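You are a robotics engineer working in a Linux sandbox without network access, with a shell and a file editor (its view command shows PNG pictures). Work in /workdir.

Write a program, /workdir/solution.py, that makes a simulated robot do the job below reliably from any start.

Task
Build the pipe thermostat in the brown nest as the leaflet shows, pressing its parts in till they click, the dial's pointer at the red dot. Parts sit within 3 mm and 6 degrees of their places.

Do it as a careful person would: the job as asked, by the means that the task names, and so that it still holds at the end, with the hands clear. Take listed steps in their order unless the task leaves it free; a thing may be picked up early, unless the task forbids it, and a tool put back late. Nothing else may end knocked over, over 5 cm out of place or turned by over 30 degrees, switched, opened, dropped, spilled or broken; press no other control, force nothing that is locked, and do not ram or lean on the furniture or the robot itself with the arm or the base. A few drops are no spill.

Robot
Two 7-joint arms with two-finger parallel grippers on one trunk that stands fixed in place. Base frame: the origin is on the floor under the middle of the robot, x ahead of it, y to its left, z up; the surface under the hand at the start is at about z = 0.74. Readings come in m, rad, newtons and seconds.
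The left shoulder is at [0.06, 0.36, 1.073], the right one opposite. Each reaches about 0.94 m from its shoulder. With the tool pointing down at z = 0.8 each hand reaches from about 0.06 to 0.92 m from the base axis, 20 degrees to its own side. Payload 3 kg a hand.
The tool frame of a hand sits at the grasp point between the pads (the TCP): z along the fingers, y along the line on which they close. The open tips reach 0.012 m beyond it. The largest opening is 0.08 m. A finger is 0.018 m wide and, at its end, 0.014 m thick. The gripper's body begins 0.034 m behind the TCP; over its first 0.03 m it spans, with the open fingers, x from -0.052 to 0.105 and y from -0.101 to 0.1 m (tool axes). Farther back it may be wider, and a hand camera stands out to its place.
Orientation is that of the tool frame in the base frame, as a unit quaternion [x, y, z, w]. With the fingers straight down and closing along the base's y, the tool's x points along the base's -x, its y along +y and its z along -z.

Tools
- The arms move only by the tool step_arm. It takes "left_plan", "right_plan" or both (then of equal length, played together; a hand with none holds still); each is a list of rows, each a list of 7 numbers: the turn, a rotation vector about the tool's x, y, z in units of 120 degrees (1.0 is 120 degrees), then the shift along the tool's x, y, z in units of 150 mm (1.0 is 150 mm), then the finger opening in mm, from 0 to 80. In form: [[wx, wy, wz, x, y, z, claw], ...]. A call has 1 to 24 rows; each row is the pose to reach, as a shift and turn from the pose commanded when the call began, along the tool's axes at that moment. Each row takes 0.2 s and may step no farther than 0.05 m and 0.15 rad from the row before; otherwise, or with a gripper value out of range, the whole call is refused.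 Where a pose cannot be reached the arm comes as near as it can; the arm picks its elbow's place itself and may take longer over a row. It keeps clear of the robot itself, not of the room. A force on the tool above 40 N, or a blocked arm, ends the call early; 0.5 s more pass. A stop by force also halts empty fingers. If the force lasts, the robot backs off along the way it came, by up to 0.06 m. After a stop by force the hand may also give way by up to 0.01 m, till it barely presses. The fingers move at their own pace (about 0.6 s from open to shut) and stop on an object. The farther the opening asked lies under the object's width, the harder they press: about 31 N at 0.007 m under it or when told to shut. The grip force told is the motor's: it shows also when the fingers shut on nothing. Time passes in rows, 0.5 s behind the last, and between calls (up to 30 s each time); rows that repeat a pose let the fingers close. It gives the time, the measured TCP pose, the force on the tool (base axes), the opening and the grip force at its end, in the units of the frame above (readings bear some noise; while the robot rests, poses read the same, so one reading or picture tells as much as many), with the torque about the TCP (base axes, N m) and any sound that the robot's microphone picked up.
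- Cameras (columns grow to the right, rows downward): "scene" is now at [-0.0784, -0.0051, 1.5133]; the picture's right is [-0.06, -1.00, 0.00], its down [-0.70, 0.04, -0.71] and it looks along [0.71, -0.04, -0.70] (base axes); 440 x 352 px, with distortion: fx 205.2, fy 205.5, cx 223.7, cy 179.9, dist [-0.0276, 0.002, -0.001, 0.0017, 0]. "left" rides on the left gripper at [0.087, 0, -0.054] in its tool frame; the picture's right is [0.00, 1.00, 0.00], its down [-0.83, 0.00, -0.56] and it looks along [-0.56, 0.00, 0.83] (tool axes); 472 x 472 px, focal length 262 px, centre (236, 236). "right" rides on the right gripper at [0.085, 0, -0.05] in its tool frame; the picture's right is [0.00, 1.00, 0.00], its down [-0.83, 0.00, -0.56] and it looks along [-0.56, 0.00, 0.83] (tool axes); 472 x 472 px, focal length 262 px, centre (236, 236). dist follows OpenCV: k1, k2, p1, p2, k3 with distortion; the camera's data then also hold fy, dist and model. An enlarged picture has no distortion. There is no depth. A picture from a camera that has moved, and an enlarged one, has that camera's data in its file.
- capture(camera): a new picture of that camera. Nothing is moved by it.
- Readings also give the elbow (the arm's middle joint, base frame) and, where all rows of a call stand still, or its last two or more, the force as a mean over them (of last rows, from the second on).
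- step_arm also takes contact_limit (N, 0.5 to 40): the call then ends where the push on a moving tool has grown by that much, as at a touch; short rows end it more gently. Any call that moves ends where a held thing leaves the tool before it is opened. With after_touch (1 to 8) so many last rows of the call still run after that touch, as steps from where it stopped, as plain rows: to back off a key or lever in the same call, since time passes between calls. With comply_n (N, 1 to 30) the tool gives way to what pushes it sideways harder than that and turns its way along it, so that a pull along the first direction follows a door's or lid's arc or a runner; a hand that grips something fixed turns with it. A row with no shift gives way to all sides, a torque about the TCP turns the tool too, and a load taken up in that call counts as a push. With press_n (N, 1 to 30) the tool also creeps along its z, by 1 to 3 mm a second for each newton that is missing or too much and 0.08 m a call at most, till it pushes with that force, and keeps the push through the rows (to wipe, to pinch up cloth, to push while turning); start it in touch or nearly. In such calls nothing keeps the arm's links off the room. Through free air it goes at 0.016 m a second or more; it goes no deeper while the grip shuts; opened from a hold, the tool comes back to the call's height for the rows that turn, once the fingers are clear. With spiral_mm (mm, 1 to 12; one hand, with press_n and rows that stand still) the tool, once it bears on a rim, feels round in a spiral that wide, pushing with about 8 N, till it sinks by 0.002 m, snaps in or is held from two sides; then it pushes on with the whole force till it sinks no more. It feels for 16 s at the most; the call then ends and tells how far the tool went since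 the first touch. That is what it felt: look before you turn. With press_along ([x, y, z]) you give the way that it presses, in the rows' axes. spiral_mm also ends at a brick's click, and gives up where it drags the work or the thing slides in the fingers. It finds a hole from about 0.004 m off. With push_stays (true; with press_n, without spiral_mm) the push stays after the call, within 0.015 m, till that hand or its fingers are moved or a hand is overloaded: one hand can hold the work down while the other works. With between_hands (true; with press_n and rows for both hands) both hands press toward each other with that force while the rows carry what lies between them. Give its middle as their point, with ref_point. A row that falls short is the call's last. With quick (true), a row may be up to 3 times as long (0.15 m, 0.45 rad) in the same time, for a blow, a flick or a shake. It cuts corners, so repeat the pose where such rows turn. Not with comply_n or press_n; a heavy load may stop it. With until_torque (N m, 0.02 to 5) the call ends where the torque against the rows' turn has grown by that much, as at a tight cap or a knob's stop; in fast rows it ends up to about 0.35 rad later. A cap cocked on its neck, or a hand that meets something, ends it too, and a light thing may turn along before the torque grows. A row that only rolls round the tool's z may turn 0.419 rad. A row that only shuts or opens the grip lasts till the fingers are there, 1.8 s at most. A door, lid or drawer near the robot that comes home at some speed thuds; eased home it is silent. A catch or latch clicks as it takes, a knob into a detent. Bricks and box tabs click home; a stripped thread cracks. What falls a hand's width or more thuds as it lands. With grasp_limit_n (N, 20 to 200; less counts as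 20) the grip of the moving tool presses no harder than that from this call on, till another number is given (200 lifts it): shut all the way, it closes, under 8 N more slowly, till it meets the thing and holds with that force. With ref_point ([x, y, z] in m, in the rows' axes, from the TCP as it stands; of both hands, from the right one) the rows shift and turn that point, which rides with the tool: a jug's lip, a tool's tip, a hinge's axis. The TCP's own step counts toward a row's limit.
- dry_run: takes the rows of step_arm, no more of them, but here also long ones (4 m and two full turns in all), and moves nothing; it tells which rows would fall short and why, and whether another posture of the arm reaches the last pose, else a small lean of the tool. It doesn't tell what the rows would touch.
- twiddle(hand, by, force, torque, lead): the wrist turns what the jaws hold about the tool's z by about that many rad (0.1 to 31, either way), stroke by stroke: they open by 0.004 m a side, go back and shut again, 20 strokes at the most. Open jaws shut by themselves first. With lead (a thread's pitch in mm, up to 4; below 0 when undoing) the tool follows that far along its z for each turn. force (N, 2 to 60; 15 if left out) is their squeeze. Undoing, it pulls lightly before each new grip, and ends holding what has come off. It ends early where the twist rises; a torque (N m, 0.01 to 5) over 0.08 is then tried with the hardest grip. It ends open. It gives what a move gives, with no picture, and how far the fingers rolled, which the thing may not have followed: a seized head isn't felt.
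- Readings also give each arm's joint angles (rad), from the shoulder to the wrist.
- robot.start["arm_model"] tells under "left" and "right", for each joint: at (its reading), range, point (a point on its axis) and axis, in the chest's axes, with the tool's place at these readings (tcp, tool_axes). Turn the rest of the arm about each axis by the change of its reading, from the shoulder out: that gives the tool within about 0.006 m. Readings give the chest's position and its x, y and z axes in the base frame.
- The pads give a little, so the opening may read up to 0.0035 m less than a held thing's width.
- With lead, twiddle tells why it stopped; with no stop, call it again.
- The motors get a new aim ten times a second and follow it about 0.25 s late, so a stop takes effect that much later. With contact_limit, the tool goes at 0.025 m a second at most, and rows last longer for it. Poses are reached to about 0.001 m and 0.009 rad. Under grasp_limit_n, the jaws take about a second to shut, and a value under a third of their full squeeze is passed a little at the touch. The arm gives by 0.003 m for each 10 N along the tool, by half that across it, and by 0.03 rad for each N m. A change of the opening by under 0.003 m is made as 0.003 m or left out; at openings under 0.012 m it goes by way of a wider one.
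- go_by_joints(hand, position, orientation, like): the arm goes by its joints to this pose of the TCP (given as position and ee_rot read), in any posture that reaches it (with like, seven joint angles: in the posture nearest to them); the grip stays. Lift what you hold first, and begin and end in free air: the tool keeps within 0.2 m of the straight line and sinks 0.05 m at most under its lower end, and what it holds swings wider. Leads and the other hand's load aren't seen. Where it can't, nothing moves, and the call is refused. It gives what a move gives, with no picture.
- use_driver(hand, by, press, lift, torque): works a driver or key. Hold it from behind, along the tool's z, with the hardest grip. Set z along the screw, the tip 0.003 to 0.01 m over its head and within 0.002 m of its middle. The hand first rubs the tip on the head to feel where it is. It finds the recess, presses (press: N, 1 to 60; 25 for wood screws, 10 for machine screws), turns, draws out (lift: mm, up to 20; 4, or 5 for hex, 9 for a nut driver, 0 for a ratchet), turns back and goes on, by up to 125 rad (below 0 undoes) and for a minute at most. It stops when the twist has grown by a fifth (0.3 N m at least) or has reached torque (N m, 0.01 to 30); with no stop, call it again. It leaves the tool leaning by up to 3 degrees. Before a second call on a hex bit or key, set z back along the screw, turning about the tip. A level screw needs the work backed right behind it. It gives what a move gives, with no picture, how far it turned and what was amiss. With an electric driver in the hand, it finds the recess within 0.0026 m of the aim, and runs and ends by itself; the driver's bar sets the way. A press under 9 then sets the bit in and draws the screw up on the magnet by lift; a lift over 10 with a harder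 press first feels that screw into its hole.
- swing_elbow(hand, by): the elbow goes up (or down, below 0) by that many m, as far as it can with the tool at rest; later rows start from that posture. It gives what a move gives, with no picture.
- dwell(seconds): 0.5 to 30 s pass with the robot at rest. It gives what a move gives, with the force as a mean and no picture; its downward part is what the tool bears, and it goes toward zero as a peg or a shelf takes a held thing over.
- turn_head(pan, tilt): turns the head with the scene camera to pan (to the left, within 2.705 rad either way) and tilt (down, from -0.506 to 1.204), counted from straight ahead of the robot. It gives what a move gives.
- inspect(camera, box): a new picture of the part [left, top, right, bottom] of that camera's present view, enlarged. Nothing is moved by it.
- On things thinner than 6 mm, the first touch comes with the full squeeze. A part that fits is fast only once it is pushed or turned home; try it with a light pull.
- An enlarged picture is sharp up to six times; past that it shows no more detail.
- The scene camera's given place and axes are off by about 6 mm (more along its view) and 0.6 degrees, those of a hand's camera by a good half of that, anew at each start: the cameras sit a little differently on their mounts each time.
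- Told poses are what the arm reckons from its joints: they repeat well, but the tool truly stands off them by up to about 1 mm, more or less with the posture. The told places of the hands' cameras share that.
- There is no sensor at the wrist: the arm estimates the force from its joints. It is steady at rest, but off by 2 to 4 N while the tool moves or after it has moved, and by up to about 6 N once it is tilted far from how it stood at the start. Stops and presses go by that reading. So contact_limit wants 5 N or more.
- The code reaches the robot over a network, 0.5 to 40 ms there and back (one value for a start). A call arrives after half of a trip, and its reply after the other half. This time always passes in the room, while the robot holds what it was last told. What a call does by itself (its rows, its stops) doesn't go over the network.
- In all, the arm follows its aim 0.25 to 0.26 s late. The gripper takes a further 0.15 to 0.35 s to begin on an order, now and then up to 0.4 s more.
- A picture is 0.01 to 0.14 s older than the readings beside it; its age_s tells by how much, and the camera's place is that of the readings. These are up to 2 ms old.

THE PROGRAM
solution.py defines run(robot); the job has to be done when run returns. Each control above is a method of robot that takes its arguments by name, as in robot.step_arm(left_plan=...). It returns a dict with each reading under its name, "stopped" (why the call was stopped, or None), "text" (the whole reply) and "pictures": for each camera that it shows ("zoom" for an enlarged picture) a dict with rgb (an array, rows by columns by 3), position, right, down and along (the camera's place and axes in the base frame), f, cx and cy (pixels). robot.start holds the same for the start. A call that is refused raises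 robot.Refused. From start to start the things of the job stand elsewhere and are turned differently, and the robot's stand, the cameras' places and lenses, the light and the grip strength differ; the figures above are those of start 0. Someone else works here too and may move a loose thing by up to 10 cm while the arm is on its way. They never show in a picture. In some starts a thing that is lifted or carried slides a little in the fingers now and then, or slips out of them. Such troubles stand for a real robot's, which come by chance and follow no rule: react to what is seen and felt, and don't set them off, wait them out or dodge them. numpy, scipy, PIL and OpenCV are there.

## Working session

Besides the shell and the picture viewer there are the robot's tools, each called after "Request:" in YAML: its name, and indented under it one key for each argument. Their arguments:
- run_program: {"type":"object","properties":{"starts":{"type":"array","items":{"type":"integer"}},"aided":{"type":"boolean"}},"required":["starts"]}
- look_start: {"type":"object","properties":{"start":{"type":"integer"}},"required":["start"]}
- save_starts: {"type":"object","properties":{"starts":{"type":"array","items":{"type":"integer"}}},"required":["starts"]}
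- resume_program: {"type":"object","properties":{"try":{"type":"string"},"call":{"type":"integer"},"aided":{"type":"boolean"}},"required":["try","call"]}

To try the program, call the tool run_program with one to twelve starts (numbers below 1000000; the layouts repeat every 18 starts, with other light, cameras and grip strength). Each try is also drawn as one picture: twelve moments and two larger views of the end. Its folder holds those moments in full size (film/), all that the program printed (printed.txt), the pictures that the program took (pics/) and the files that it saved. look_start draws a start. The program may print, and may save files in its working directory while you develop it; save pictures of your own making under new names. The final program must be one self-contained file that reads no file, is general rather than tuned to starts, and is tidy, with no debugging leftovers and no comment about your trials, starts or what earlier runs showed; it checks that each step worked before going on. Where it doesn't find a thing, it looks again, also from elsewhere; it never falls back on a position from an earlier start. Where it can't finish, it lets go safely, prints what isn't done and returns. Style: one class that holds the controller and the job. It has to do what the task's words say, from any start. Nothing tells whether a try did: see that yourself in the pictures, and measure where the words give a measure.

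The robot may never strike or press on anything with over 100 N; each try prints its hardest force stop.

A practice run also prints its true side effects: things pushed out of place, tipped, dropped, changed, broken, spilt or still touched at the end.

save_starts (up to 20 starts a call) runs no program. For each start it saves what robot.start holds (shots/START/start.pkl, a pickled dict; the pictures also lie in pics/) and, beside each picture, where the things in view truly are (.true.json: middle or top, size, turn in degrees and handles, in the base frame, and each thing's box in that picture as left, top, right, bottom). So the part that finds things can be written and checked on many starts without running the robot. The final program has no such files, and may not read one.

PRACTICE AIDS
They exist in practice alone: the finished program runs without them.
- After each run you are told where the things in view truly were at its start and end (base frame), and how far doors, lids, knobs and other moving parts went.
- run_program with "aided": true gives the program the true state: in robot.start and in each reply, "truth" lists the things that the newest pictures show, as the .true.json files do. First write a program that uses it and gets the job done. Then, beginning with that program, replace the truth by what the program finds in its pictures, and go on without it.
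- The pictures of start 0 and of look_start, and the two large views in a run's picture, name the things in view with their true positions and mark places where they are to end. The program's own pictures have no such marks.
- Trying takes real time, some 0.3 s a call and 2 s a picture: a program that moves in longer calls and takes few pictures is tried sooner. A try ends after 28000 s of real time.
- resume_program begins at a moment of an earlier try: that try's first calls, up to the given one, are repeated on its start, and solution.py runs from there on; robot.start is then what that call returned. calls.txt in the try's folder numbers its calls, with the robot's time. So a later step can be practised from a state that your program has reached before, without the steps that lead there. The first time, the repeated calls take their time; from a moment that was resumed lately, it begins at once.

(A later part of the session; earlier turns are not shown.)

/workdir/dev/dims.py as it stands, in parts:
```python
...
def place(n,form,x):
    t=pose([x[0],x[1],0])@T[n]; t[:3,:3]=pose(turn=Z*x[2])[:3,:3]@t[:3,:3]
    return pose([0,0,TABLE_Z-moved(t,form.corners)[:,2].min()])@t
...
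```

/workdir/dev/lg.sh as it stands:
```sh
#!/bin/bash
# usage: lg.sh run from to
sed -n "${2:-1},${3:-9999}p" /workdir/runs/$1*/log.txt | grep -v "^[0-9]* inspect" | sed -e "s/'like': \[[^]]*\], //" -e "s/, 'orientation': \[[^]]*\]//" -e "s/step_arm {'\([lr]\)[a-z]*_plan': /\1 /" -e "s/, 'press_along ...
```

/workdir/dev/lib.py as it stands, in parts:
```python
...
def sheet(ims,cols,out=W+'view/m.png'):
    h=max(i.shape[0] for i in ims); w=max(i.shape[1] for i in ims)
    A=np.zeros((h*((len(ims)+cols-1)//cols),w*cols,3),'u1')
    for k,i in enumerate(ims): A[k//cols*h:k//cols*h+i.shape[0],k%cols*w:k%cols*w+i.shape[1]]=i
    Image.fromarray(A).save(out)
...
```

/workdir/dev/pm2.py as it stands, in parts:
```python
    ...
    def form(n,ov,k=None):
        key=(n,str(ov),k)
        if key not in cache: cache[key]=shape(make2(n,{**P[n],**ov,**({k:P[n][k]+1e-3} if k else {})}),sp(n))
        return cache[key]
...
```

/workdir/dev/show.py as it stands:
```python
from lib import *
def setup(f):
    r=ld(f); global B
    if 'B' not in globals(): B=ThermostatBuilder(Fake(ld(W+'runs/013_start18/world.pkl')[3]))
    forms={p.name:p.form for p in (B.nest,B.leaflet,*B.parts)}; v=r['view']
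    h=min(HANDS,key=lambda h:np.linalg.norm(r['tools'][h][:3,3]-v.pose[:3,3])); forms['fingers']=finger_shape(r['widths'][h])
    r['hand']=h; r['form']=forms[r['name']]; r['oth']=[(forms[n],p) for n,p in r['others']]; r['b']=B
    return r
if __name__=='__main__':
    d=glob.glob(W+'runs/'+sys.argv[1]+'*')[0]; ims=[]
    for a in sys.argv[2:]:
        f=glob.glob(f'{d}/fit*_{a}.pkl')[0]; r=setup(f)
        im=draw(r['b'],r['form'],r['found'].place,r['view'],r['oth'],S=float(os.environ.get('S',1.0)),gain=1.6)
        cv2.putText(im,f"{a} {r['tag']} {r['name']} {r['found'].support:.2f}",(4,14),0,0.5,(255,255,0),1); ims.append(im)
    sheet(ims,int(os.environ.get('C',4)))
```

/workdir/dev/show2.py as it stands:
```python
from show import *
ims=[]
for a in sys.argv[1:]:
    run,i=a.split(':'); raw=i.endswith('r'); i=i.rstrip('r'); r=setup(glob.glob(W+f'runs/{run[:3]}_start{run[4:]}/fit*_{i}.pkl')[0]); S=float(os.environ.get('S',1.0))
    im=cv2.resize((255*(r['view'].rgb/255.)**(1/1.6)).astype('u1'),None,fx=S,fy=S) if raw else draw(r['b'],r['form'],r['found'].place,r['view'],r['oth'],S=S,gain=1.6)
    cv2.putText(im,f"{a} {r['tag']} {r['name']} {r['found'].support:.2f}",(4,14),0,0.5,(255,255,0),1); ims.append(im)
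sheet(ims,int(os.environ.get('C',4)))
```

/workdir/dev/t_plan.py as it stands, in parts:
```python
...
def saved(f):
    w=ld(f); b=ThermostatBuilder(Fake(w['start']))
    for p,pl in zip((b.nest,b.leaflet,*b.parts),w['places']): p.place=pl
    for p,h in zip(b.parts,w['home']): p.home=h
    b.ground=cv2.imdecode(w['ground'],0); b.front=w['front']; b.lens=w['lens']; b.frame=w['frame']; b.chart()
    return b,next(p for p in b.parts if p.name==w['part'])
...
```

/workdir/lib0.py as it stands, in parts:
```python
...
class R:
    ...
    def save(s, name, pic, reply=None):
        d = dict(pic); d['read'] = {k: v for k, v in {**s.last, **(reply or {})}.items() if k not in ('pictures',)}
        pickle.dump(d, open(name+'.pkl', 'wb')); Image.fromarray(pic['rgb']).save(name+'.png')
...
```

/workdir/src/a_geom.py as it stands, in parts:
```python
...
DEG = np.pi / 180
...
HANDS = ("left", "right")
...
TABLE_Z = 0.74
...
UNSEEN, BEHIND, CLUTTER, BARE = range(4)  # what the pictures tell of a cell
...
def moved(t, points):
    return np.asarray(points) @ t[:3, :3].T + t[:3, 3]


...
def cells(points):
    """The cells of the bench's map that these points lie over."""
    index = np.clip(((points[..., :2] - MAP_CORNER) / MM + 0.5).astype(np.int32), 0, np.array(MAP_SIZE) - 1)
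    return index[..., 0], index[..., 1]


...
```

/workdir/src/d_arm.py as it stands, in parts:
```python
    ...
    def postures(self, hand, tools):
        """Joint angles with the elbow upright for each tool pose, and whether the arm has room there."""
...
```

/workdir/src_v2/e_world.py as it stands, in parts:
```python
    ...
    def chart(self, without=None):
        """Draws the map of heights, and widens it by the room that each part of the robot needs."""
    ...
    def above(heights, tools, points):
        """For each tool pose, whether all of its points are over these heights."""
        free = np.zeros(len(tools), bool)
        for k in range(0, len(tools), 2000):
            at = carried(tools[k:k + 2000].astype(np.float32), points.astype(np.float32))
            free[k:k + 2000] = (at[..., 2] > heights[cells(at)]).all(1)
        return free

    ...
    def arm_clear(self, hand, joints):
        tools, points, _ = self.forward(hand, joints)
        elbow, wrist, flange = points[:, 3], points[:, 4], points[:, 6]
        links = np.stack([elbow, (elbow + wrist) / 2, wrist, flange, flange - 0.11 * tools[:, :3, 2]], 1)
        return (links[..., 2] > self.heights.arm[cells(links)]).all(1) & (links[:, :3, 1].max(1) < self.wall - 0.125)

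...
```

Request:
run_program:
  starts: [56,57,58,59,60,61,62,70]

```text
start 56: the program ran to its end; ended at 967 s after 389 calls; force stops 0; side effects: none; picture: runs/028_start56/film.png
truly, at the start (base frame, m): black base shell middle [0.777, 0.259, 0.748], turned -163.0 degrees; brown bimetal switch middle [0.879, 0.352, 0.754], turned 118.0 degrees; white terminal block middle [0.632, 0.16, 0.749], turned -31.0 degrees; orange pilot light middle [0.605, 0.068, 0.746], turned -95.0 degrees; black cable grommet middle [0.756, -0.064, 0.749], turned -82.0 degrees; cream cover middle [0.724, -0.167, 0.754], turned 143.0 degrees; black dial middle [0.862, -0.291, 0.747], turned -26.0 degrees; yellow test lead middle [0.669, -0.47, 0.742]; yellow sample thermostat middle [0.782, -0.448, 0.745], turned -90.0 degrees
truly, at the end (base frame, m): black base shell middle [0.77, 0.079, 0.758], turned -90.0 degrees; brown bimetal switch middle [0.77, 0.108, 0.775], turned -90.0 degrees; white terminal block middle [0.77, 0.052, 0.765], turned -90.0 degrees; orange pilot light middle [0.77, 0.074, 0.773], turned -87.0 degrees; black cable grommet middle [0.599, 0.0, 0.749], turned 90.0 degrees; cream cover middle [0.724, -0.167, 0.754], turned 143.0 degrees; yellow test lead middle [0.669, -0.47, 0.742]; red test lead middle [0.673, -0.56, 0.742]
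Not done; not in place: grommet, cover, dial
home 1111000 1328s

start 57: the program ran to its end; ended at 758 s after 372 calls; force stops 0; side effects: none; picture: runs/028_start57/film.png
truly, at the start (base frame, m): black base shell middle [0.788, 0.347, 0.748], turned 42.0 degrees; brown bimetal switch middle [0.617, 0.106, 0.754], turned 163.0 degrees; white terminal block middle [0.726, 0.255, 0.749], turned -180.0 degrees; orange pilot light middle [0.766, -0.242, 0.746], turned -157.0 degrees; black cable grommet middle [0.827, -0.164, 0.749], turned 136.0 degrees; cream cover middle [0.689, -0.165, 0.754], turned 23.0 degrees; black dial middle [0.823, -0.324, 0.747], turned -38.0 degrees
truly, at the end (base frame, m): black base shell middle [0.77, -0.02, 0.758], turned -90.0 degrees; brown bimetal switch middle [0.77, 0.009, 0.775], turned -90.0 degrees; white terminal block middle [0.77, -0.047, 0.765], turned -90.0 degrees; orange pilot light middle [0.77, -0.025, 0.773], turned -74.0 degrees; black cable grommet middle [0.77, -0.07, 0.769], turned -90.0 degrees; cream cover middle [0.641, -0.187, 0.796], turned 151.0 degrees; black dial middle [0.823, -0.324, 0.747], turned -38.0 degrees; yellow test lead middle [0.669, -0.57, 0.742]
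Not done; not in place: cover, dial
home 1111100 1100s

start 58: the program ran to its end; ended at 585 s after 275 calls; force stops 0; side effects: none; picture: runs/028_start58/film.png
truly, at the start (base frame, m): black base shell middle [0.671, 0.144, 0.748], turned -21.0 degrees; brown bimetal switch middle [0.848, 0.095, 0.754], turned -89.0 degrees; white terminal block middle [0.783, 0.133, 0.749], turned -107.0 degrees; orange pilot light middle [0.814, -0.235, 0.746], turned -39.0 degrees; black cable grommet middle [0.754, -0.366, 0.749], turned 122.0 degrees; cream cover middle [0.632, -0.092, 0.754], turned -12.0 degrees; black dial middle [0.74, -0.298, 0.747], turned -98.0 degrees
truly, at the end (base frame, m): black base shell middle [0.77, -0.02, 0.758], turned -90.0 degrees; brown bimetal switch middle [0.77, 0.009, 0.775], turned -90.0 degrees; white terminal block middle [0.77, -0.047, 0.765], turned -90.0 degrees; orange pilot light middle [0.85, -0.027, 0.746], turned 92.0 degrees; black cable grommet middle [0.754, -0.366, 0.749], turned 122.0 degrees; cream cover middle [0.632, -0.092, 0.754], turned -12.0 degrees; black dial middle [0.74, -0.298, 0.747], turned -98.0 degrees; yellow test lead middle [0.669, -0.57, 0.742]
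Not done; not in place: pilot light, grommet, cover, dial
home 1110000 903s

start 59: the program ran to its end; ended at 1561 s after 740 calls; force stops 0; side effects: none; picture: runs/028_start59/film.png
truly, at the start (base frame, m): black base shell middle [0.823, 0.324, 0.748], turned 38.0 degrees; brown bimetal switch middle [0.678, 0.078, 0.754], turned 178.0 degrees; white terminal block middle [0.83, 0.23, 0.749], turned -61.0 degrees; orange pilot light middle [0.829, -0.082, 0.746], turned 119.0 degrees; black cable grommet middle [0.79, -0.028, 0.749], turned 17.0 degrees; cream cover middle [0.716, -0.116, 0.754], turned -170.0 degrees; black dial middle [0.687, -0.22, 0.747], turned -127.0 degrees; yellow test lead middle [0.669, -0.47, 0.742]; yellow sample thermostat middle [0.782, -0.448, 0.745], turned -90.0 degrees; yellow test plug middle [0.78, -0.492, 0.745], turned -90.0 degrees
truly, at the end (base frame, m): black base shell middle [0.77, 0.08, 0.758], turned -90.0 degrees; brown bimetal switch middle [0.771, 0.113, 0.78], turned -90.0 degrees; white terminal block middle [0.77, 0.053, 0.765], turned -90.0 degrees; orange pilot light middle [0.779, 0.082, 0.772], turned 99.0 degrees; black cable grommet middle [0.77, 0.03, 0.769], turned -90.0 degrees; cream cover middle [0.771, 0.092, 0.776], turned -90.0 degrees; black dial middle [0.687, -0.22, 0.747], turned -127.0 degrees; yellow test lead middle [0.669, -0.47, 0.742]; red test lead middle [0.673, -0.56, 0.742]
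Not done; not in place: cover, dial
home 1111100 1912s

start 60: the program ran to its end; ended at 875 s after 439 calls; force stops 0; side effects: none; picture: runs/028_start60/film.png
truly, at the start (base frame, m): black base shell middle [0.626, 0.28, 0.748], turned 127.0 degrees; brown bimetal switch middle [0.803, 0.362, 0.754], turned 120.0 degrees; white terminal block middle [0.749, 0.241, 0.749], turned 89.0 degrees; orange pilot light middle [0.783, -0.245, 0.746], turned 79.0 degrees; black cable grommet middle [0.872, -0.013, 0.749], turned 43.0 degrees; cream cover middle [0.649, 0.106, 0.754], turned -111.0 degrees; black dial middle [0.715, -0.144, 0.747], turned -128.0 degrees; yellow test lead middle [0.669, -0.47, 0.742]
truly, at the end (base frame, m): black base shell middle [0.77, 0.08, 0.758], turned -90.0 degrees; white terminal block middle [0.77, 0.053, 0.765], turned -90.0 degrees; orange pilot light middle [0.77, 0.075, 0.773], turned -100.0 degrees; black cable grommet middle [0.77, 0.029, 0.769], turned -90.0 degrees; cream cover middle [0.77, 0.085, 0.773], turned -90.0 degrees; black dial middle [0.77, 0.111, 0.795], turned -89.0 degrees; yellow test lead middle [0.669, -0.47, 0.742]; red test lead middle [0.673, -0.56, 0.742]
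The thermostat is built.
home 1111111 1194s

start 61: the program ran to its end; ended at 870 s after 405 calls; force stops 0; side effects: none; picture: runs/028_start61/film.png
truly, at the start (base frame, m): black base shell middle [0.814, 0.192, 0.748], turned 60.0 degrees; brown bimetal switch middle [0.848, 0.049, 0.754], turned 112.0 degrees; white terminal block middle [0.678, 0.189, 0.749], turned -123.0 degrees; orange pilot light middle [0.68, -0.075, 0.746], turned 122.0 degrees; black cable grommet middle [0.69, -0.007, 0.749], turned 151.0 degrees; cream cover middle [0.819, -0.381, 0.754], turned 155.0 degrees; black dial middle [0.69, -0.17, 0.747], turned -26.0 degrees
truly, at the end (base frame, m): black base shell middle [0.77, -0.02, 0.758], turned -90.0 degrees; brown bimetal switch middle [0.77, 0.009, 0.775], turned -90.0 degrees; white terminal block middle [0.77, -0.047, 0.765], turned -90.0 degrees; orange pilot light middle [0.77, -0.025, 0.773], turned -76.0 degrees; black cable grommet middle [0.77, -0.071, 0.769], turned -89.0 degrees; cream cover middle [0.634, 0.257, 0.796], turned -113.0 degrees; black dial middle [0.69, -0.17, 0.747], turned -26.0 degrees; yellow test lead middle [0.669, -0.57, 0.742]
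Not done; not in place: cover, dial
home 1111100 1212s

start 62: the program ran to its end; ended at 707 s after 374 calls; force stops 0; side effects: none; picture: runs/028_start62/film.png
truly, at the start (base frame, m): black base shell middle [0.752, 0.2, 0.748], turned -82.0 degrees; brown bimetal switch middle [0.754, 0.378, 0.754], turned 179.0 degrees; white terminal block middle [0.847, 0.119, 0.749], turned 157.0 degrees; orange pilot light middle [0.763, -0.248, 0.746], turned -115.0 degrees; black cable grommet middle [0.674, -0.054, 0.749], turned 118.0 degrees; cream cover middle [0.652, -0.202, 0.754], turned -59.0 degrees; black dial middle [0.783, -0.344, 0.747], turned 19.0 degrees; yellow test lead middle [0.669, -0.57, 0.742]
truly, at the end (base frame, m): black base shell middle [0.77, -0.02, 0.758], turned -90.0 degrees; white terminal block middle [0.77, -0.047, 0.765], turned -90.0 degrees; orange pilot light middle [0.77, -0.025, 0.773], turned -108.0 degrees; black cable grommet middle [0.77, -0.07, 0.769], turned -90.0 degrees; cream cover middle [0.77, -0.015, 0.773], turned -90.0 degrees; black dial middle [0.77, 0.011, 0.795], turned -89.0 degrees; yellow test lead middle [0.669, -0.57, 0.742]
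The thermostat is built.
home 1111111 1036s

start 70: the program ran to its end; ended at 759 s after 376 calls; force stops 0; side effects: none; picture: runs/028_start70/film.png
truly, at the start (base frame, m): black base shell middle [0.848, 0.357, 0.748], turned -113.0 degrees; brown bimetal switch middle [0.67, 0.159, 0.754], turned 52.0 degrees; white terminal block middle [0.722, 0.34, 0.749], turned -99.0 degrees; orange pilot light middle [0.842, 0.241, 0.746], turned 58.0 degrees; black cable grommet middle [0.71, -0.02, 0.749], turned 40.0 degrees; cream cover middle [0.795, -0.177, 0.754], turned 7.0 degrees; black dial middle [0.838, -0.314, 0.747], turned -106.0 degrees; yellow test lead middle [0.719, -0.52, 0.742]
truly, at the end (base frame, m): black base shell middle [0.82, 0.03, 0.758], turned -90.0 degrees; brown bimetal switch middle [0.82, 0.059, 0.775], turned -90.0 degrees; white terminal block middle [0.82, 0.003, 0.765], turned -90.0 degrees; orange pilot light middle [0.919, 0.07, 0.746], turned 111.0 degrees; black cable grommet middle [0.71, -0.021, 0.749], turned 40.0 degrees; cream cover middle [0.795, -0.177, 0.754], turned 7.0 degrees; black dial middle [0.838, -0.314, 0.747], turned -106.0 degrees; yellow test lead middle [0.719, -0.52, 0.742]
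Not done; not in place: pilot light, grommet, cover, dial
home 1110000 1071s
```

```bash
cd /workdir; python dev/sumr.py 028 | sed -e 's/ok([^)]*)/ok/g' -e 's/ n[0-9]* \[/ [/g' -e 's/0\.\([0-9]\)/.\1/g' | cut -c1-2300
```

```text
8_start56 survey |bas l45/-0S ok s.96 |swi l44/45 |swi r40/-35 |swi l40/-0S INJECT:hover@134 HUNT<116 switch [.77  .113 .765] .012 3 e902 s.92 [.771 .108 .777] up [.01 0.   1.  ] 42s> survey |swi l40/-0S ADJUST ok s.91 |ter r30/-35 |ter l18/0S INJECT:near@218 survey |ter l30/-35 |ter l18/-0S ok s.98 |pil l12/-30 |pil l12/0S ok s.99 |gro r20/-10S INJECT:hover@375 HUNT<289 grommet [ .772 -.056  .75 ] .013 3 e200 s.87 [ .77  -.056  .75 ] up [-.52  0.   -.86] 24s> survey |gro r20/1R survey |gro l19/0R LOOK.38@430 |gro l19/0R LOOK.27@436 survey |gro l19/-0R LOOK.33@450 |gro l19/0R LOOK.28@456 survey |gro l19/-0R LOOK.32@470 |gro l19/0R LOOK.29@476 survey |gro l19/0R LOOK.42@489 |gro l19/0R LOOK.28@495 survey |gro l19/-0R LOOK.33@509 |gro l19/-0R LOOK.3@516 |gro l19/0R LOOK.34@523 survey |gro l19/0R LOOK.36@536 |gro l19/0R LOOK.28@542 survey |gro l19/-0R LOOK.3@556 

8_start57 survey |bas l45/-10S ok s.69 |swi l40/55 LOOK.01@87 survey |swi l40/-35 |swi l40/-0S NEST.69@141 ok s.82 |ter l30/-0 |ter r30/-35 |ter r18/0S TRAVEL@211 INJECT:near@213 HUNT<158 terminal block [ .773 -.047  .765] .015 3 e349 s.81 [ .77  -.046  .766] up [-.02  0.    1.  ] 56s> survey |ter r18/0S ADJUST ok s.98 |pil r37/-0 |pil l12/-30 |pil r12/0S ok s1.00 |gro r20/0S p7 spiral@402 STOP:in row 4 (right hand): it sank and bears again, or is held fro@402 ok s.52 |cov r52/-0S INJECT:near@426 HUNT<301 cover [ .654 -.077  .75 ] .024 3 e240 s.84 [ .652 -.073  .755] up [-0.    .04 -1.  ] 31s> survey |cov r53/-30R HUNT<336 cover [ .659 -.271  .75 ] .014 3 e259 s.91 [ .67  -.305  .755] up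 [ 0.   -.04 -1.  ] 38s> survey |cov r53/-30R HUNT<370 cover [ .651 -.158  .75 ] .023 3 e240 s.77 [ .641 -.187  .795] up [1. 0. 0.] 44s> survey |cov r52/60S TRAVEL@568 |cov r52/60S TRAVEL@570 |cov r52/60S TRAVEL@572 |cov r52/60S TRAVEL@574 |cov r52/60S TRAVEL@576 |cov r52/60S TRAVEL@578 |cov r52/55S TRAVEL@580 |cov r52/55S TRAVEL@582 |cov r52/55S TRAVEL@584 |cov r52/55S TRAVEL@586 |cov r52/55S TRAVEL@588 |cov r52/55S TRAVEL@590 |cov r52/60S TRAVEL@592 

8_start58 survey |bas r45/-0S INJECT:hover@55 HUNT<055 base shell [ .779 -.023  .765] .022 3 e1435 s.79 [ .784 -.024  .762] up [.04 .1  .99] 72s> survey |bas r45/2S ok s.98 |swi l44/-25 |swi l40/-35 |swi l40/0S TRAVEL@170 INJECT:near@172 TRAVEL@194 HUNT<142 switch [.767 .009 .765] .014 3 e772 s.82 [.77  .009 .775] up [.01 0.   1.  ] 62s> survey |swi l40/-10S ADJUST ok s.88 |ter l30/-35 |ter r18/0S ok s.98 |pil r12/-30 |pil r12/0S LOAD.49[-1, 0, 1, 0, 1, 0]@315 INJECT:near@320 survey |pil NONE survey |pil NONE survey |pil NONE survey |pil NONE survey |pil NONE survey |pil NONE survey |pil NONE survey |pil NONE survey |pil NONE survey |pil NONE survey |pil NONE survey |pil NONE survey |pil NONE survey |pil NONE 

8_start59 survey |bas l45/-0S ok s.89 |swi l40/-35 DROP@88 TRAVEL@89 survey |swi l40/0S INJECT:near@111 HUNT<094 switch [.771 .103 .765] .012 3 e892 s.89 [.77  .103 .78 ] up [.21 0.   .98] 35s> survey |swi l40/0S LOAD.42[-1, 0, 3, 0, 9, 0]@157 SLID[0, 0, 4, 0, 0, 0]@158 ok s.83 |ter l30/0 LOAD.95[0, 0, 2, 0, 0, 0]@193 |ter r30/-35 |ter l18/0S INJECT:hover@237 HUNT<187 terminal block [.766 .052 .765] .015 3 e517 s.98 [.771 .052 .767] up [0. 0. 1.] 35s> survey |ter l18/0S ADJUST ok s.98 |pil r37/10 |pil r12/-30 |pil l12/0S ok s.92 |gro r20/10 |gro l20/-0S |gro l20/10S ok s.96 |cov l52/10S DROP@477 survey |cov l52/10S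 INJECT:near@503 HUNT<370 cover [.796 .098 .765] .031 3 e647 s.97 [.787 .089 .783] up [ .02 -.51  .86] 61s> survey |cov l59/1R heard: pop@538 DROP@539 HUNT<396 cover [.79  .098 .765] .031 3 e536 s.95 [.78  .089 .783] up [ .08 -.35  .93] 65s> survey |cov l52/40S HUNT<423 cover [.79  .099 .765] .03 3 e544 s.93 [.78  .09  .783] up [ .07 -.39  .92] 50s> survey |cov l52/49 HUNT<449 cover [.789 .098 .765] .03 3 e533 s.96 [.779 .09  .784] up [ .08 -.36  .93] 29s> survey |cov l52/50 HUNT<476 cover [.789 .098 .765] .03 3 e570 s.97 [.779 .09  .783] up [ .08 -.36  .93] 25s> survey |cov l52/50 HUNT<503 cover [.79  .099 .765] .031 3 e535 s.97 [.779 .09  .784] up [ .07 -.39  .92] 18s> survey |cov l59/4R HUNT<529 cover [.793 .097 .765] .031 3 e488 s.86 [.783 .089 .783] up [ .06 -.38  .92] 14s> survey |cov l59/4R HUNT<555 cover [.791 .097 .765] .03 3 e562 s.95 [.781 .089 .783] up [ .07 -.36  .93] 15s> survey |cov l52/49 HUNT<582 cover [.796 .097 .765] .031 3 e642 s.95 [.787 .088 .783] up [ .02 -.54  .84] 15s> survey |cov l59/1R DROP@807 HUNT<608 cover [.798 .097 .765] .029 3 e607 s.96 [.79  .091 .781] up [ .02 -.41  .91] 16s> survey |cov l52/36S HUNT<635 cover [.798 .097 .765] .029 3 e561 s.91 [.789 .091 .782] up [ .02 -.42  .91] 15s> survey |cov l52/-36S HUNT<661 cover [.802 .099 .765] .028 3 e638 s.95 [.791 .092 .783] up [-.05 -.56  .83] 15s> survey |cov l52/42S LOAD.34[3, 0, -2, 1, 2, -3]@912 SLID[-3, 0, -7, 1, 2, -4]@913 |cov l52/0S LOAD.9[1, 0, 0, 0, 4, 0]@957 |cov l52/-0S LOAD.9[0, 0, 2, 0, 0, 0]@983 p7 spiral@998 heard: pop@998 P30 ok NOCLICK(-7.6 1.0 2.6 .0°) s.37 

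8_start60 survey |bas l45/0S LOOK.01@58 HUNT<048 base shell [.693 .335 .75 ] .023 3 e0 66s> HUNT<055 base shell [.715 .295 .75 ] .032 3 e0 49s> HUNT<062 base shell [.77  .082 .756] .025 3 e0 22s> survey |bas l45/0S ok s.77 |swi l44/-0 DROP@158 TRAVEL@159 survey |swi r40/-35 |swi l40/0S LOAD.8[0, 0, 2, 0, 0, 0]@215 ok s.85 |ter l22/0 LOAD.77[0, 0, 2, 0, 0, 0]@246 |ter r30/-35 DROP@267 TRAVEL@268 survey |ter r18/55 |ter l18/0S p7 ok s.98 |pil r12/-30 |pil l12/0S INJECT:hover@376 HUNT<277 pilot light [.77  .076 .765] .022 3 e98 s.94 [.77  .074 .774] up [.02 .01 1.  ] 17s> survey |pil l12/1S ADJUST |pil l12/1S ADJUST ok s.90 |gro r20/-35 |gro r20/10S TRAVEL@462 |gro r20/-10S LOAD.74[-2, 0, 1, 0, 2, 0]@492 SLID[-2, 0, 1, 0, 2, 0]@493 LOAD.99[2, 0, -2, 0, 0, 0]@497 ok s.68 |cov l52/0S INJECT:hover@535 HUNT<381 cover [.778 .091 .765] .031 3 e403 s.92 [.77  .084 .775] up [.01 .01 1.  ] 62s> survey |cov l52/-0S ADJUST ok s.99 |dia l31/20S INJECT:low@596 HUNT<424 dial [.792 .122 .765] .017 3 e303 s.87 [.77  .11  .796] up [0. 0. 1.] 135s> survey |dia l31/-0S ADJUST ok s.87/.4° s.87/-.0° 

8_start61 survey |bas l45/10S ok s.93 |swi l40/25 DROP@83 survey |swi l45/30R LOOK.02@97 survey |swi r44/25 |swi r40/-35 |swi l40/-0S ok s.83 |ter l30/-35 |ter r18/0S ok s.98 |pil r12/-30 LOAD.97[-1, 0, 2, 0, 1, 0]@267 |pil r12/0S ok s.99 |gro r20/0S p7 spiral@353 STOP:in row 4 (right hand): it sank and bears again, or is held fro@353 ok s.48 |cov r52/0S INJECT:near@377 HUNT<274 cover [ .647 -.089  .75 ] .028 3 e277 s.95 [ .645 -.089  .754] up [-0.  0. -1.] 19s> survey |cov r52/-30R HUNT<308 cover [ .689 -.386  .75 ] .028 3 e309 s.95 [ .686 -.381  .754] up [ 0.   -.02 -1.  ] 53s> survey |cov r52/-30R HUNT<345 cover [.726 .122 .75 ] .03 3 e373 s.91 [.72  .114 .759] up [-.04 -.12 -.99] 46s> survey |cov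 r55/-32R DROP@518 TRAVEL@519 HUNT<371 cover [.701 .101 .75 ] .031 3 e343 s.84 [.695 .105 .76 ] up [ .04  .13 -.99] 44s> survey |cov l55/-28R HUNT<403 cover [.636 .255 .75 ] .021 3 e353 s.62 [.634 .257 .796] up [ 1.  0. -0.] 18s> survey |cov l52/55 TRAVEL@588 |cov l52/60 TRAVEL@590 |cov l52/55 TRAVEL@592 |cov l52/60 TRAVEL@594 |cov l52/55 TRAVEL@596 |cov l52/60 TRAVEL@598 |cov l52/55 TRAVEL@600 |cov l52/60 TRAVEL@602 |cov l52/55 TRAVEL@604 |cov l52/60 TRAVEL@606 |cov l52/55 TRAVEL@608 

8_start62 survey |bas l45/-10S INJECT:low@56 HUNT<056 base shell [ .763 -.028  .765] .022 3 e1408 s.75 [ .764 -.03   .765] up [-.02 -.02  1.  ] 57s> survey |bas r45/-1S p7 ok s.93 |swi l44/0 |swi l40/-35 |swi l40/-0S p7 ok s.86 |ter l30/-20 |ter r30/-35 |ter r18/0S ok s.98 |pil r37/0 |pil l12/-30 |pil r12/0S LOAD.54[1, 0, 0, 0, -1, 0]@341 ok s.98 |gro r20/-0S p7 ok s.61 |cov r52/0S INJECT:hover@423 TRAVEL@445 HUNT<307 cover [ .779 -.016  .765] .03 3 e382 s.98 [ .771 -.015  .775] up [-.01  .02  1.  ] 31s> survey |cov r52/-10S ADJUST ok s.98 |dia r31/-10S INJECT:near@486 TRAVEL@508 HUNT<350 dial [.771 .033 .765] .014 3 e378 s.94 [.754 .029 .796] up [-0. -0.  1.] 205s> survey |dia l31/0S ok s.89/.2° s.89/.0° 

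8_start70 survey |bas l45/10 DROP@61 TRAVEL@62 survey |bas l45/30S DROP@83 survey |bas l45/30S REFUSED@107 NEST.69@119 ok s.88 |swi l44/-0 DROP@145 TRAVEL@146 survey |swi l40/10S DROP@163 survey |swi l28/-0 |swi l40/-10S DROP@203 survey |swi l40/10S DROP@220 survey |swi l40/-10S INJECT:near@245 TRAVEL@261 HUNT<187 switch [.824 .057 .765] .014 3 e430 s.86 [.83  .046 .779] up [-.21 -.92  .35] 56s> survey |swi l40/-11 LOAD.92[0, 0, 3, 0, -2, 0]@282 |swi r40/55S REFUSED@303 ok s.90 |ter l30/-0 |ter r30/-35 |ter l18/20S ok s.99 |pil l12/-30 |pil l12/-20S LOAD.48[1, 0, -1, 0, 0, 0]@463 INJECT:near@467 survey |pil NONE survey |pil NONE survey |pil NONE survey |pil NONE survey |pil NONE survey |pil NONE survey |pil NONE survey |pil NONE survey |pil NONE survey |pil NONE survey |pil NONE survey |pil NONE survey |pil NONE survey |pil NONE 
```

```bash
cd /workdir; W=150 dev/lg.sh 028_start57 452 482 | grep -v capture; echo; W=170 dev/lg.sh 028_start59 528 541; echo; W=150 dev/lg.sh 028_start56 400 440 | grep "^##"; cd dev; ls ../runs/028_start56/fit3[0-2]* | xargs -n1 basename | tr '\n' ' '
```

```text
## rec grommet [ 0.787 -0.631  0.75 ] 0.017 0.56
## strays [([0.654, -0.078], 0.065), ([0.68, -0.079], 0.037), ([0.654, -0.077], 0.063)] near [ 0.744 -0.04   0.888]
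295 r go [0.635, -0.077, 0.889]} -> t530.4 [634.5, -77.3, 888.6] F[0.5, 0, 1.1] w14.0 g0 
297 r go [0.649, -0.096, 0.889]} -> t533.3 [648.9, -95.9, 888.1] F[0.9, 2.2, 0.9] w14.0 g0 
299 r go [0.648, -0.075, 0.888]} -> t536.1 [647.8, -74.9, 888.2] F[1.2, 0.4, -0.4] w14.0 g0 
300 r go [0.649, -0.059, 0.889]} -> t538.8 [648.9, -58.1, 889.0] F[0.3, 0.4, -0.1] w14.0 g0 
## hunt301 cover [ 0.654 -0.077  0.75 ] 0.024 3 e240 s0.84 n675 [ 0.652 -0.073  0.755] up [-0.    0.04 -1.  ] 31s
## survey True []
## plan cover right w53 tilt -30 yaw 115 ROUGH {}
302 r 5 [0, 0, 0, 0, 0, 0, 61.0]} -> t569.4 [648.9, -58.4, 888.9] F[0, 0.4, -0.3] w61.4 g0 
303 r go [0.644, -0.069, 0.845]} -> t572.8 [644.5, -69.0, 845.7] F[0.4, 1.2, 2.0] w61.4 g0 
304 r go [0.654, -0.077, 0.815]} -> t576.3 [654.1, -77.3, 815.5] F[0.1, -1.0, 0.3] w61.4 g0 
## fit305_77 look_again cover s0.88 n250 [0.69, -0.5, 0.24, -0.21, -0.15, -0.08]
306 r 3 [0.1, 0.3, 0, 8.0, -0.4, 12.4, 61.0]} -> t577.5 [654.9, -77.0, 800.5] F[-1.6, 0.8, 1.2] w61.4 g0 
307 r 9 [0, 0, 0, 17.4, 0, 30.3, 61.0], contact_limit: 8} -> t579.9 [654.4, -77.5, 765.2] F[-0.5, 1.0, -0.1] w61.4 g0 
308 r 5 [0, 0, 0, 0, 0, 0, 0.0]} -> t581.8 [654.4, -77.6, 765.2] F[-0.4, 1.0, -0.1] w52.0 g32 
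309 r 7 [0, 0, 0, -24.9, 0, -43.4, 0.0]} -> t583.8 [654.6, -77.7, 814.8] F[1.9, 2.0, -0.1] w52.0 g32 
## dest [ 0.626 -0.205  0.791]
310 r go [0.582, -0.112, 0.875]} -> t585.4 [582.1, -111.5, 875.8] F[0.5, 0.3, 0.2] w52.0 g32 
311 r go [0.549, -0.228, 0.906]} -> t589.8 [549.4, -228.5, 906.2] F[0.3, -2.0, -0.7] w52.0 g32 
312 r go [0.627, -0.207, 0.846]} -> t591.0 [626.6, -206.6, 846.8] F[1.8, -2.1, -0.4] w52.0 g32 
313 r 11 [0, 0, 0, -41.8, 0, 3.8, 0.0], contact_limit: 8} -> t593.8 [626.4, -206.8, 804.3] F[1.3, -0.5, 0.2] w52.0 g32 
314 r 5 [0, 0, 0, -9.0, 0, 0.8, 0.0], contact_limit: 6} -> t595.7 [626.5, -206.7, 797.2] F[1.7, -1.0, 1.5] w52.0 g32 stopped in row 5 (right hand): th
315 r 1 [0.2, 0, 0.1, -1.7, 0.2, 0.6, 0.0], contact_limit: 6} -> t596.4 [626.7, -206.9, 797.1] F[0.4, 0, 5.8] w52.0 g32 
316 r go [0.627, -0.207, 0.797]} -> t597.2 [626.7, -207.0, 797.2] F[1.4, -1.1, 1.4] w52.0 g33 
317 r 5 [0, 0, 0, 0, 0, 0, 61.0]} -> t599.1 [626.7, -207.0, 797.2] F[1.2, -1.1, 1.0] w61.0 g0 

## hunt370 cover [0.796 0.098 0.765] 0.031 3 e647 s0.97 n853 [0.787 0.089 0.783] up [ 0.02 -0.51  0.86] 61s
## survey True []
## plan cover left w59 tilt 1 yaw 92 ROUGH {}
371 l 5 [0, 0, 0, 0, 0, 0, 67.0]} -> t732.7 [791.3, 117.0, 903.6] F[-0.1, -0.3, 2.1] w67.3 g0 
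372 l go [0.791, 0.103, 0.878]} -> t735.5 [789.9, 102.8, 878.2] F[-0.2, -0.5, 0.5] w67.3 g0 
373 l go [0.787, 0.089, 0.852]} -> t738.3 [787.2, 89.3, 851.8] F[1.2, 1.6, 0.8] w67.3 g0 
## fit374_79 look_again cover s0.89 n257 [0.09, -0.06, 0.13, -0.08, 0.09, -0.01]
375 l 3 [-0.1, 0.1, 0, -0.3, -0.1, 14.9, 67.0]} -> t739.6 [787.8, 88.9, 837.1] F[1.2, -1.8, 2.3] w67.3 g0 
376 l 9 [0, 0, 0, -0.7, -0.1, 35.0, 67.0], contact_limit: 8} -> t741.9 [788.1, 89.0, 801.9] F[-1.0, -0.1, 0.5] w67.3 g0 
377 l 5 [0, 0, 0, 0, 0, 0, 0.0]} -> t744.0 [789.9, 87.6, 815.9] F[-4.7, 0.3, 21.1] w14.4 g31 heard: pop
378 l 7 [0, 0, 0, 1.1, 0.1, -50, 0.0]} -> t745.1 [787.9, 87.7, 825.4] F[0.3, -0.3, -1.0] w0.0 g24 stopped in row 4 (left hand): the held thing left the tool; the commande
379 l 7 [0, 0, 0, 1.1, -0.1, -50, 0.0]} -> t747.0 [788.0, 87.8, 874.7] F[-1.5, -1.5, -0.1] w0.0 g24 

## hunt289 grommet [ 0.772 -0.056  0.75 ] 0.013 3 e200 s0.87 n378 [ 0.77  -0.056  0.75 ] up [-0.52  0.   -0.86] 24s
## survey True []
## plan grommet right w20 tilt 1 yaw 90 ROUGH {}
## fit293_55 look_again grommet s1.00 n127 [0.58, -0.54, -0.1, 0.01, 0.02, -0.0]
## dest [0.599 0.001 0.759]
## rec grommet [ 0.599 -0.     0.75 ] 0.009 0.64
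## survey True []
## plan grommet left w19 tilt 0 yaw 0 ROUGH {}
## fit312_56 look_again grommet s0.38 n139 [3.67, -1.25, -1.0, -0.01, 0, -0.25]
## rec grommet [ 0.599 -0.002  0.75 ] 0.015 0.74
## plan grommet left w19 tilt 0 yaw -59 ROUGH {}
## fit315_57 look_again grommet s0.27 n108 [1.09, -0.34, -0.61, -0.01, 0.01, -10.57]
## rec grommet [ 0.598 -0.     0.751] 0.015 0.40
fit312_56.pkl fit315_57.pkl fit324_58.pkl fit327_59.pkl 
```

```bash
cd /workdir/dev; S=0.8 C=4 python show2.py 028_56:56 028_56:56r 028_56:57 028_59:79 && cp ../view/m.png ../view/m1.png; S=0.8 C=4 python t_hunt.py old 028_start59:370 028_start56:289 028_start57:370 >/dev/null; python - <<'E'
from PIL import Image
a=Image.open('/workdir/view/m1.png'); b=Image.open('/workdir/view/m.png')
c=Image.new('RGB',(max(a.width,b.width),a.height+b.height)); c.paste(a,(0,0)); c.paste(b,(0,a.height)); c.save('/workdir/view/m.png')
E
```

```text
(no output)
```

View /workdir/view/m.png

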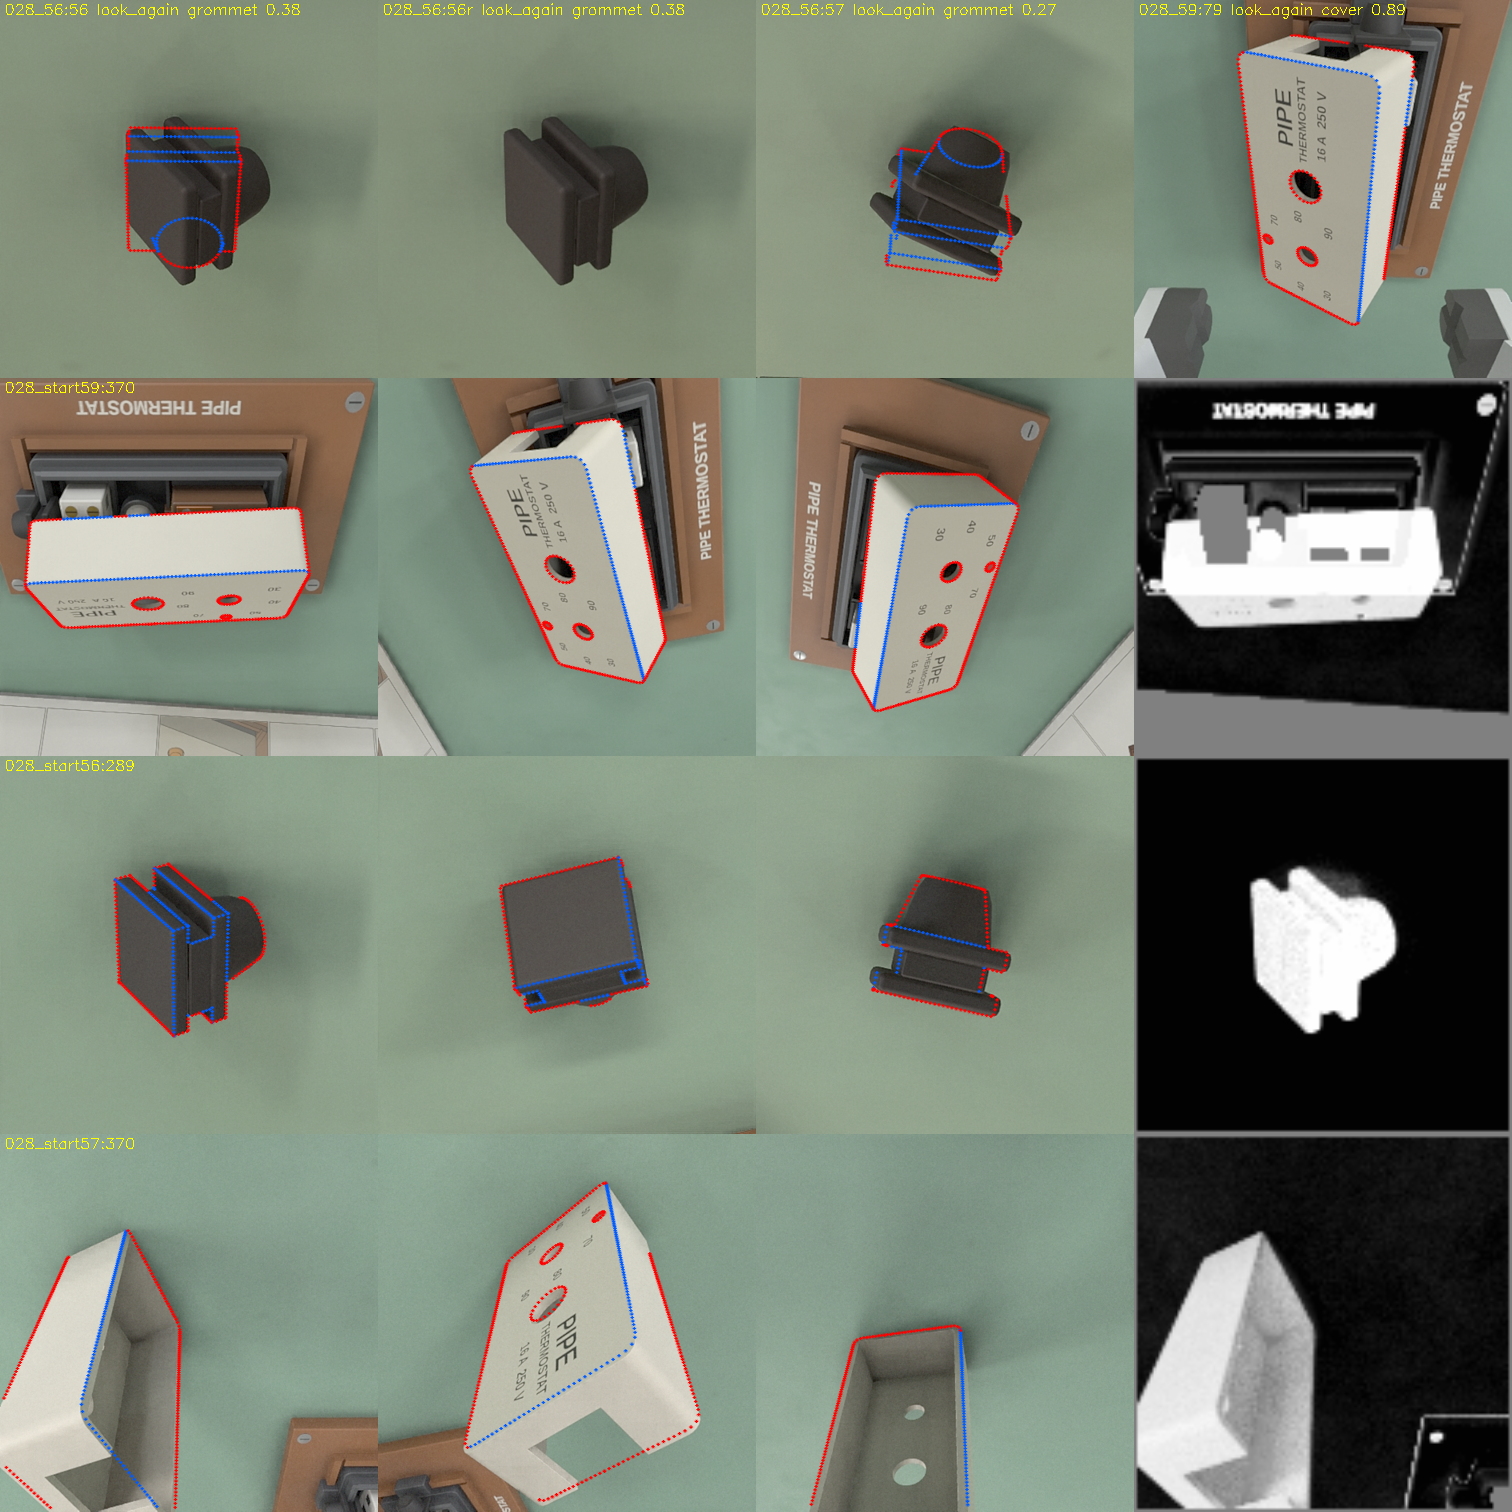

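```bash
cd /workdir/dev; cat > t_none.py <<'E'
from t_plan import *
ims=[]
for f in sys.argv[1:]:
    run,i=f.split(':'); fs=sorted(glob.glob(W+'runs/'+run+'/world*.pkl')); b,p=saved(fs[int(i)]); b.chart(without=p)
    print(f,p.name,np.round(moved(p.place,p.form.middle),3),'leaflet',np.round(b.leaflet.place[:3,3],3))
    for g in p.grips:
        T=(p.place@p.alike[:,None]@g.poses).reshape(-1,4,4); tilt=np.arctan2(T[:,2,0],-T[:,2,2])
        T=T[(np.abs(T[:,2,1])<0.6)&(tilt>-40*DEG)&(tilt<62*DEG)]
        c=b.above(b.heights.coarse,T,g.points.coarse); fi=b.above(b.heights.fine,T,g.points.fine)
        out=[len(T),c.sum(),fi.sum(),(c&fi).sum()]
        if (c&fi).any():
            for h in HANDS:
                j,r=b.postures(h,T[c&fi]); out+=[h,r.sum(),(r&b.arm_clear(h,j)).sum()]
        print('  ',g.width,*out)
    m=moved(p.place,p.form.middle); i,j=cells(m)
    im=np.clip((b.heights.plain-TABLE_Z)*3000,0,255).astype('u1'); im=np.stack([im,im,im],-1); im[b.ground==CLUTTER]=(255,0,0); im[(b.ground==BEHIND)&(im[...,0]==0)]=(0,0,120)
    u,v=cells(moved(p.place,p.form.corners)); im[u,v]=(0,255,0)
    ims.append(cv2.resize(im[i-170:i+130,j-150:j+150],None,fx=1.5,fy=1.5,interpolation=0))
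sheet(ims,3)
E
python t_none.py 028_start58:-1 028_start70:-1 027_start51:-1
```

```text
028_start58:-1 pilot light [ 0.847 -0.027  0.746] leaflet [ 0.922 -0.038  0.74 ]
   0.012 1680 232 234 92 left 0 0 right 2 0
   0.0366 2624 0 0 0
028_start70:-1 pilot light [0.919 0.069 0.747] leaflet [ 1.007 -0.028  0.744]
   0.012 1680 144 280 62 left 0 0 right 0 0
   0.0366 2624 0 1488 0
027_start51:-1 cover [0.883 0.128 0.756] leaflet [0.913 0.081 0.743]
   0.052000000000000005 136 0 0 0
```

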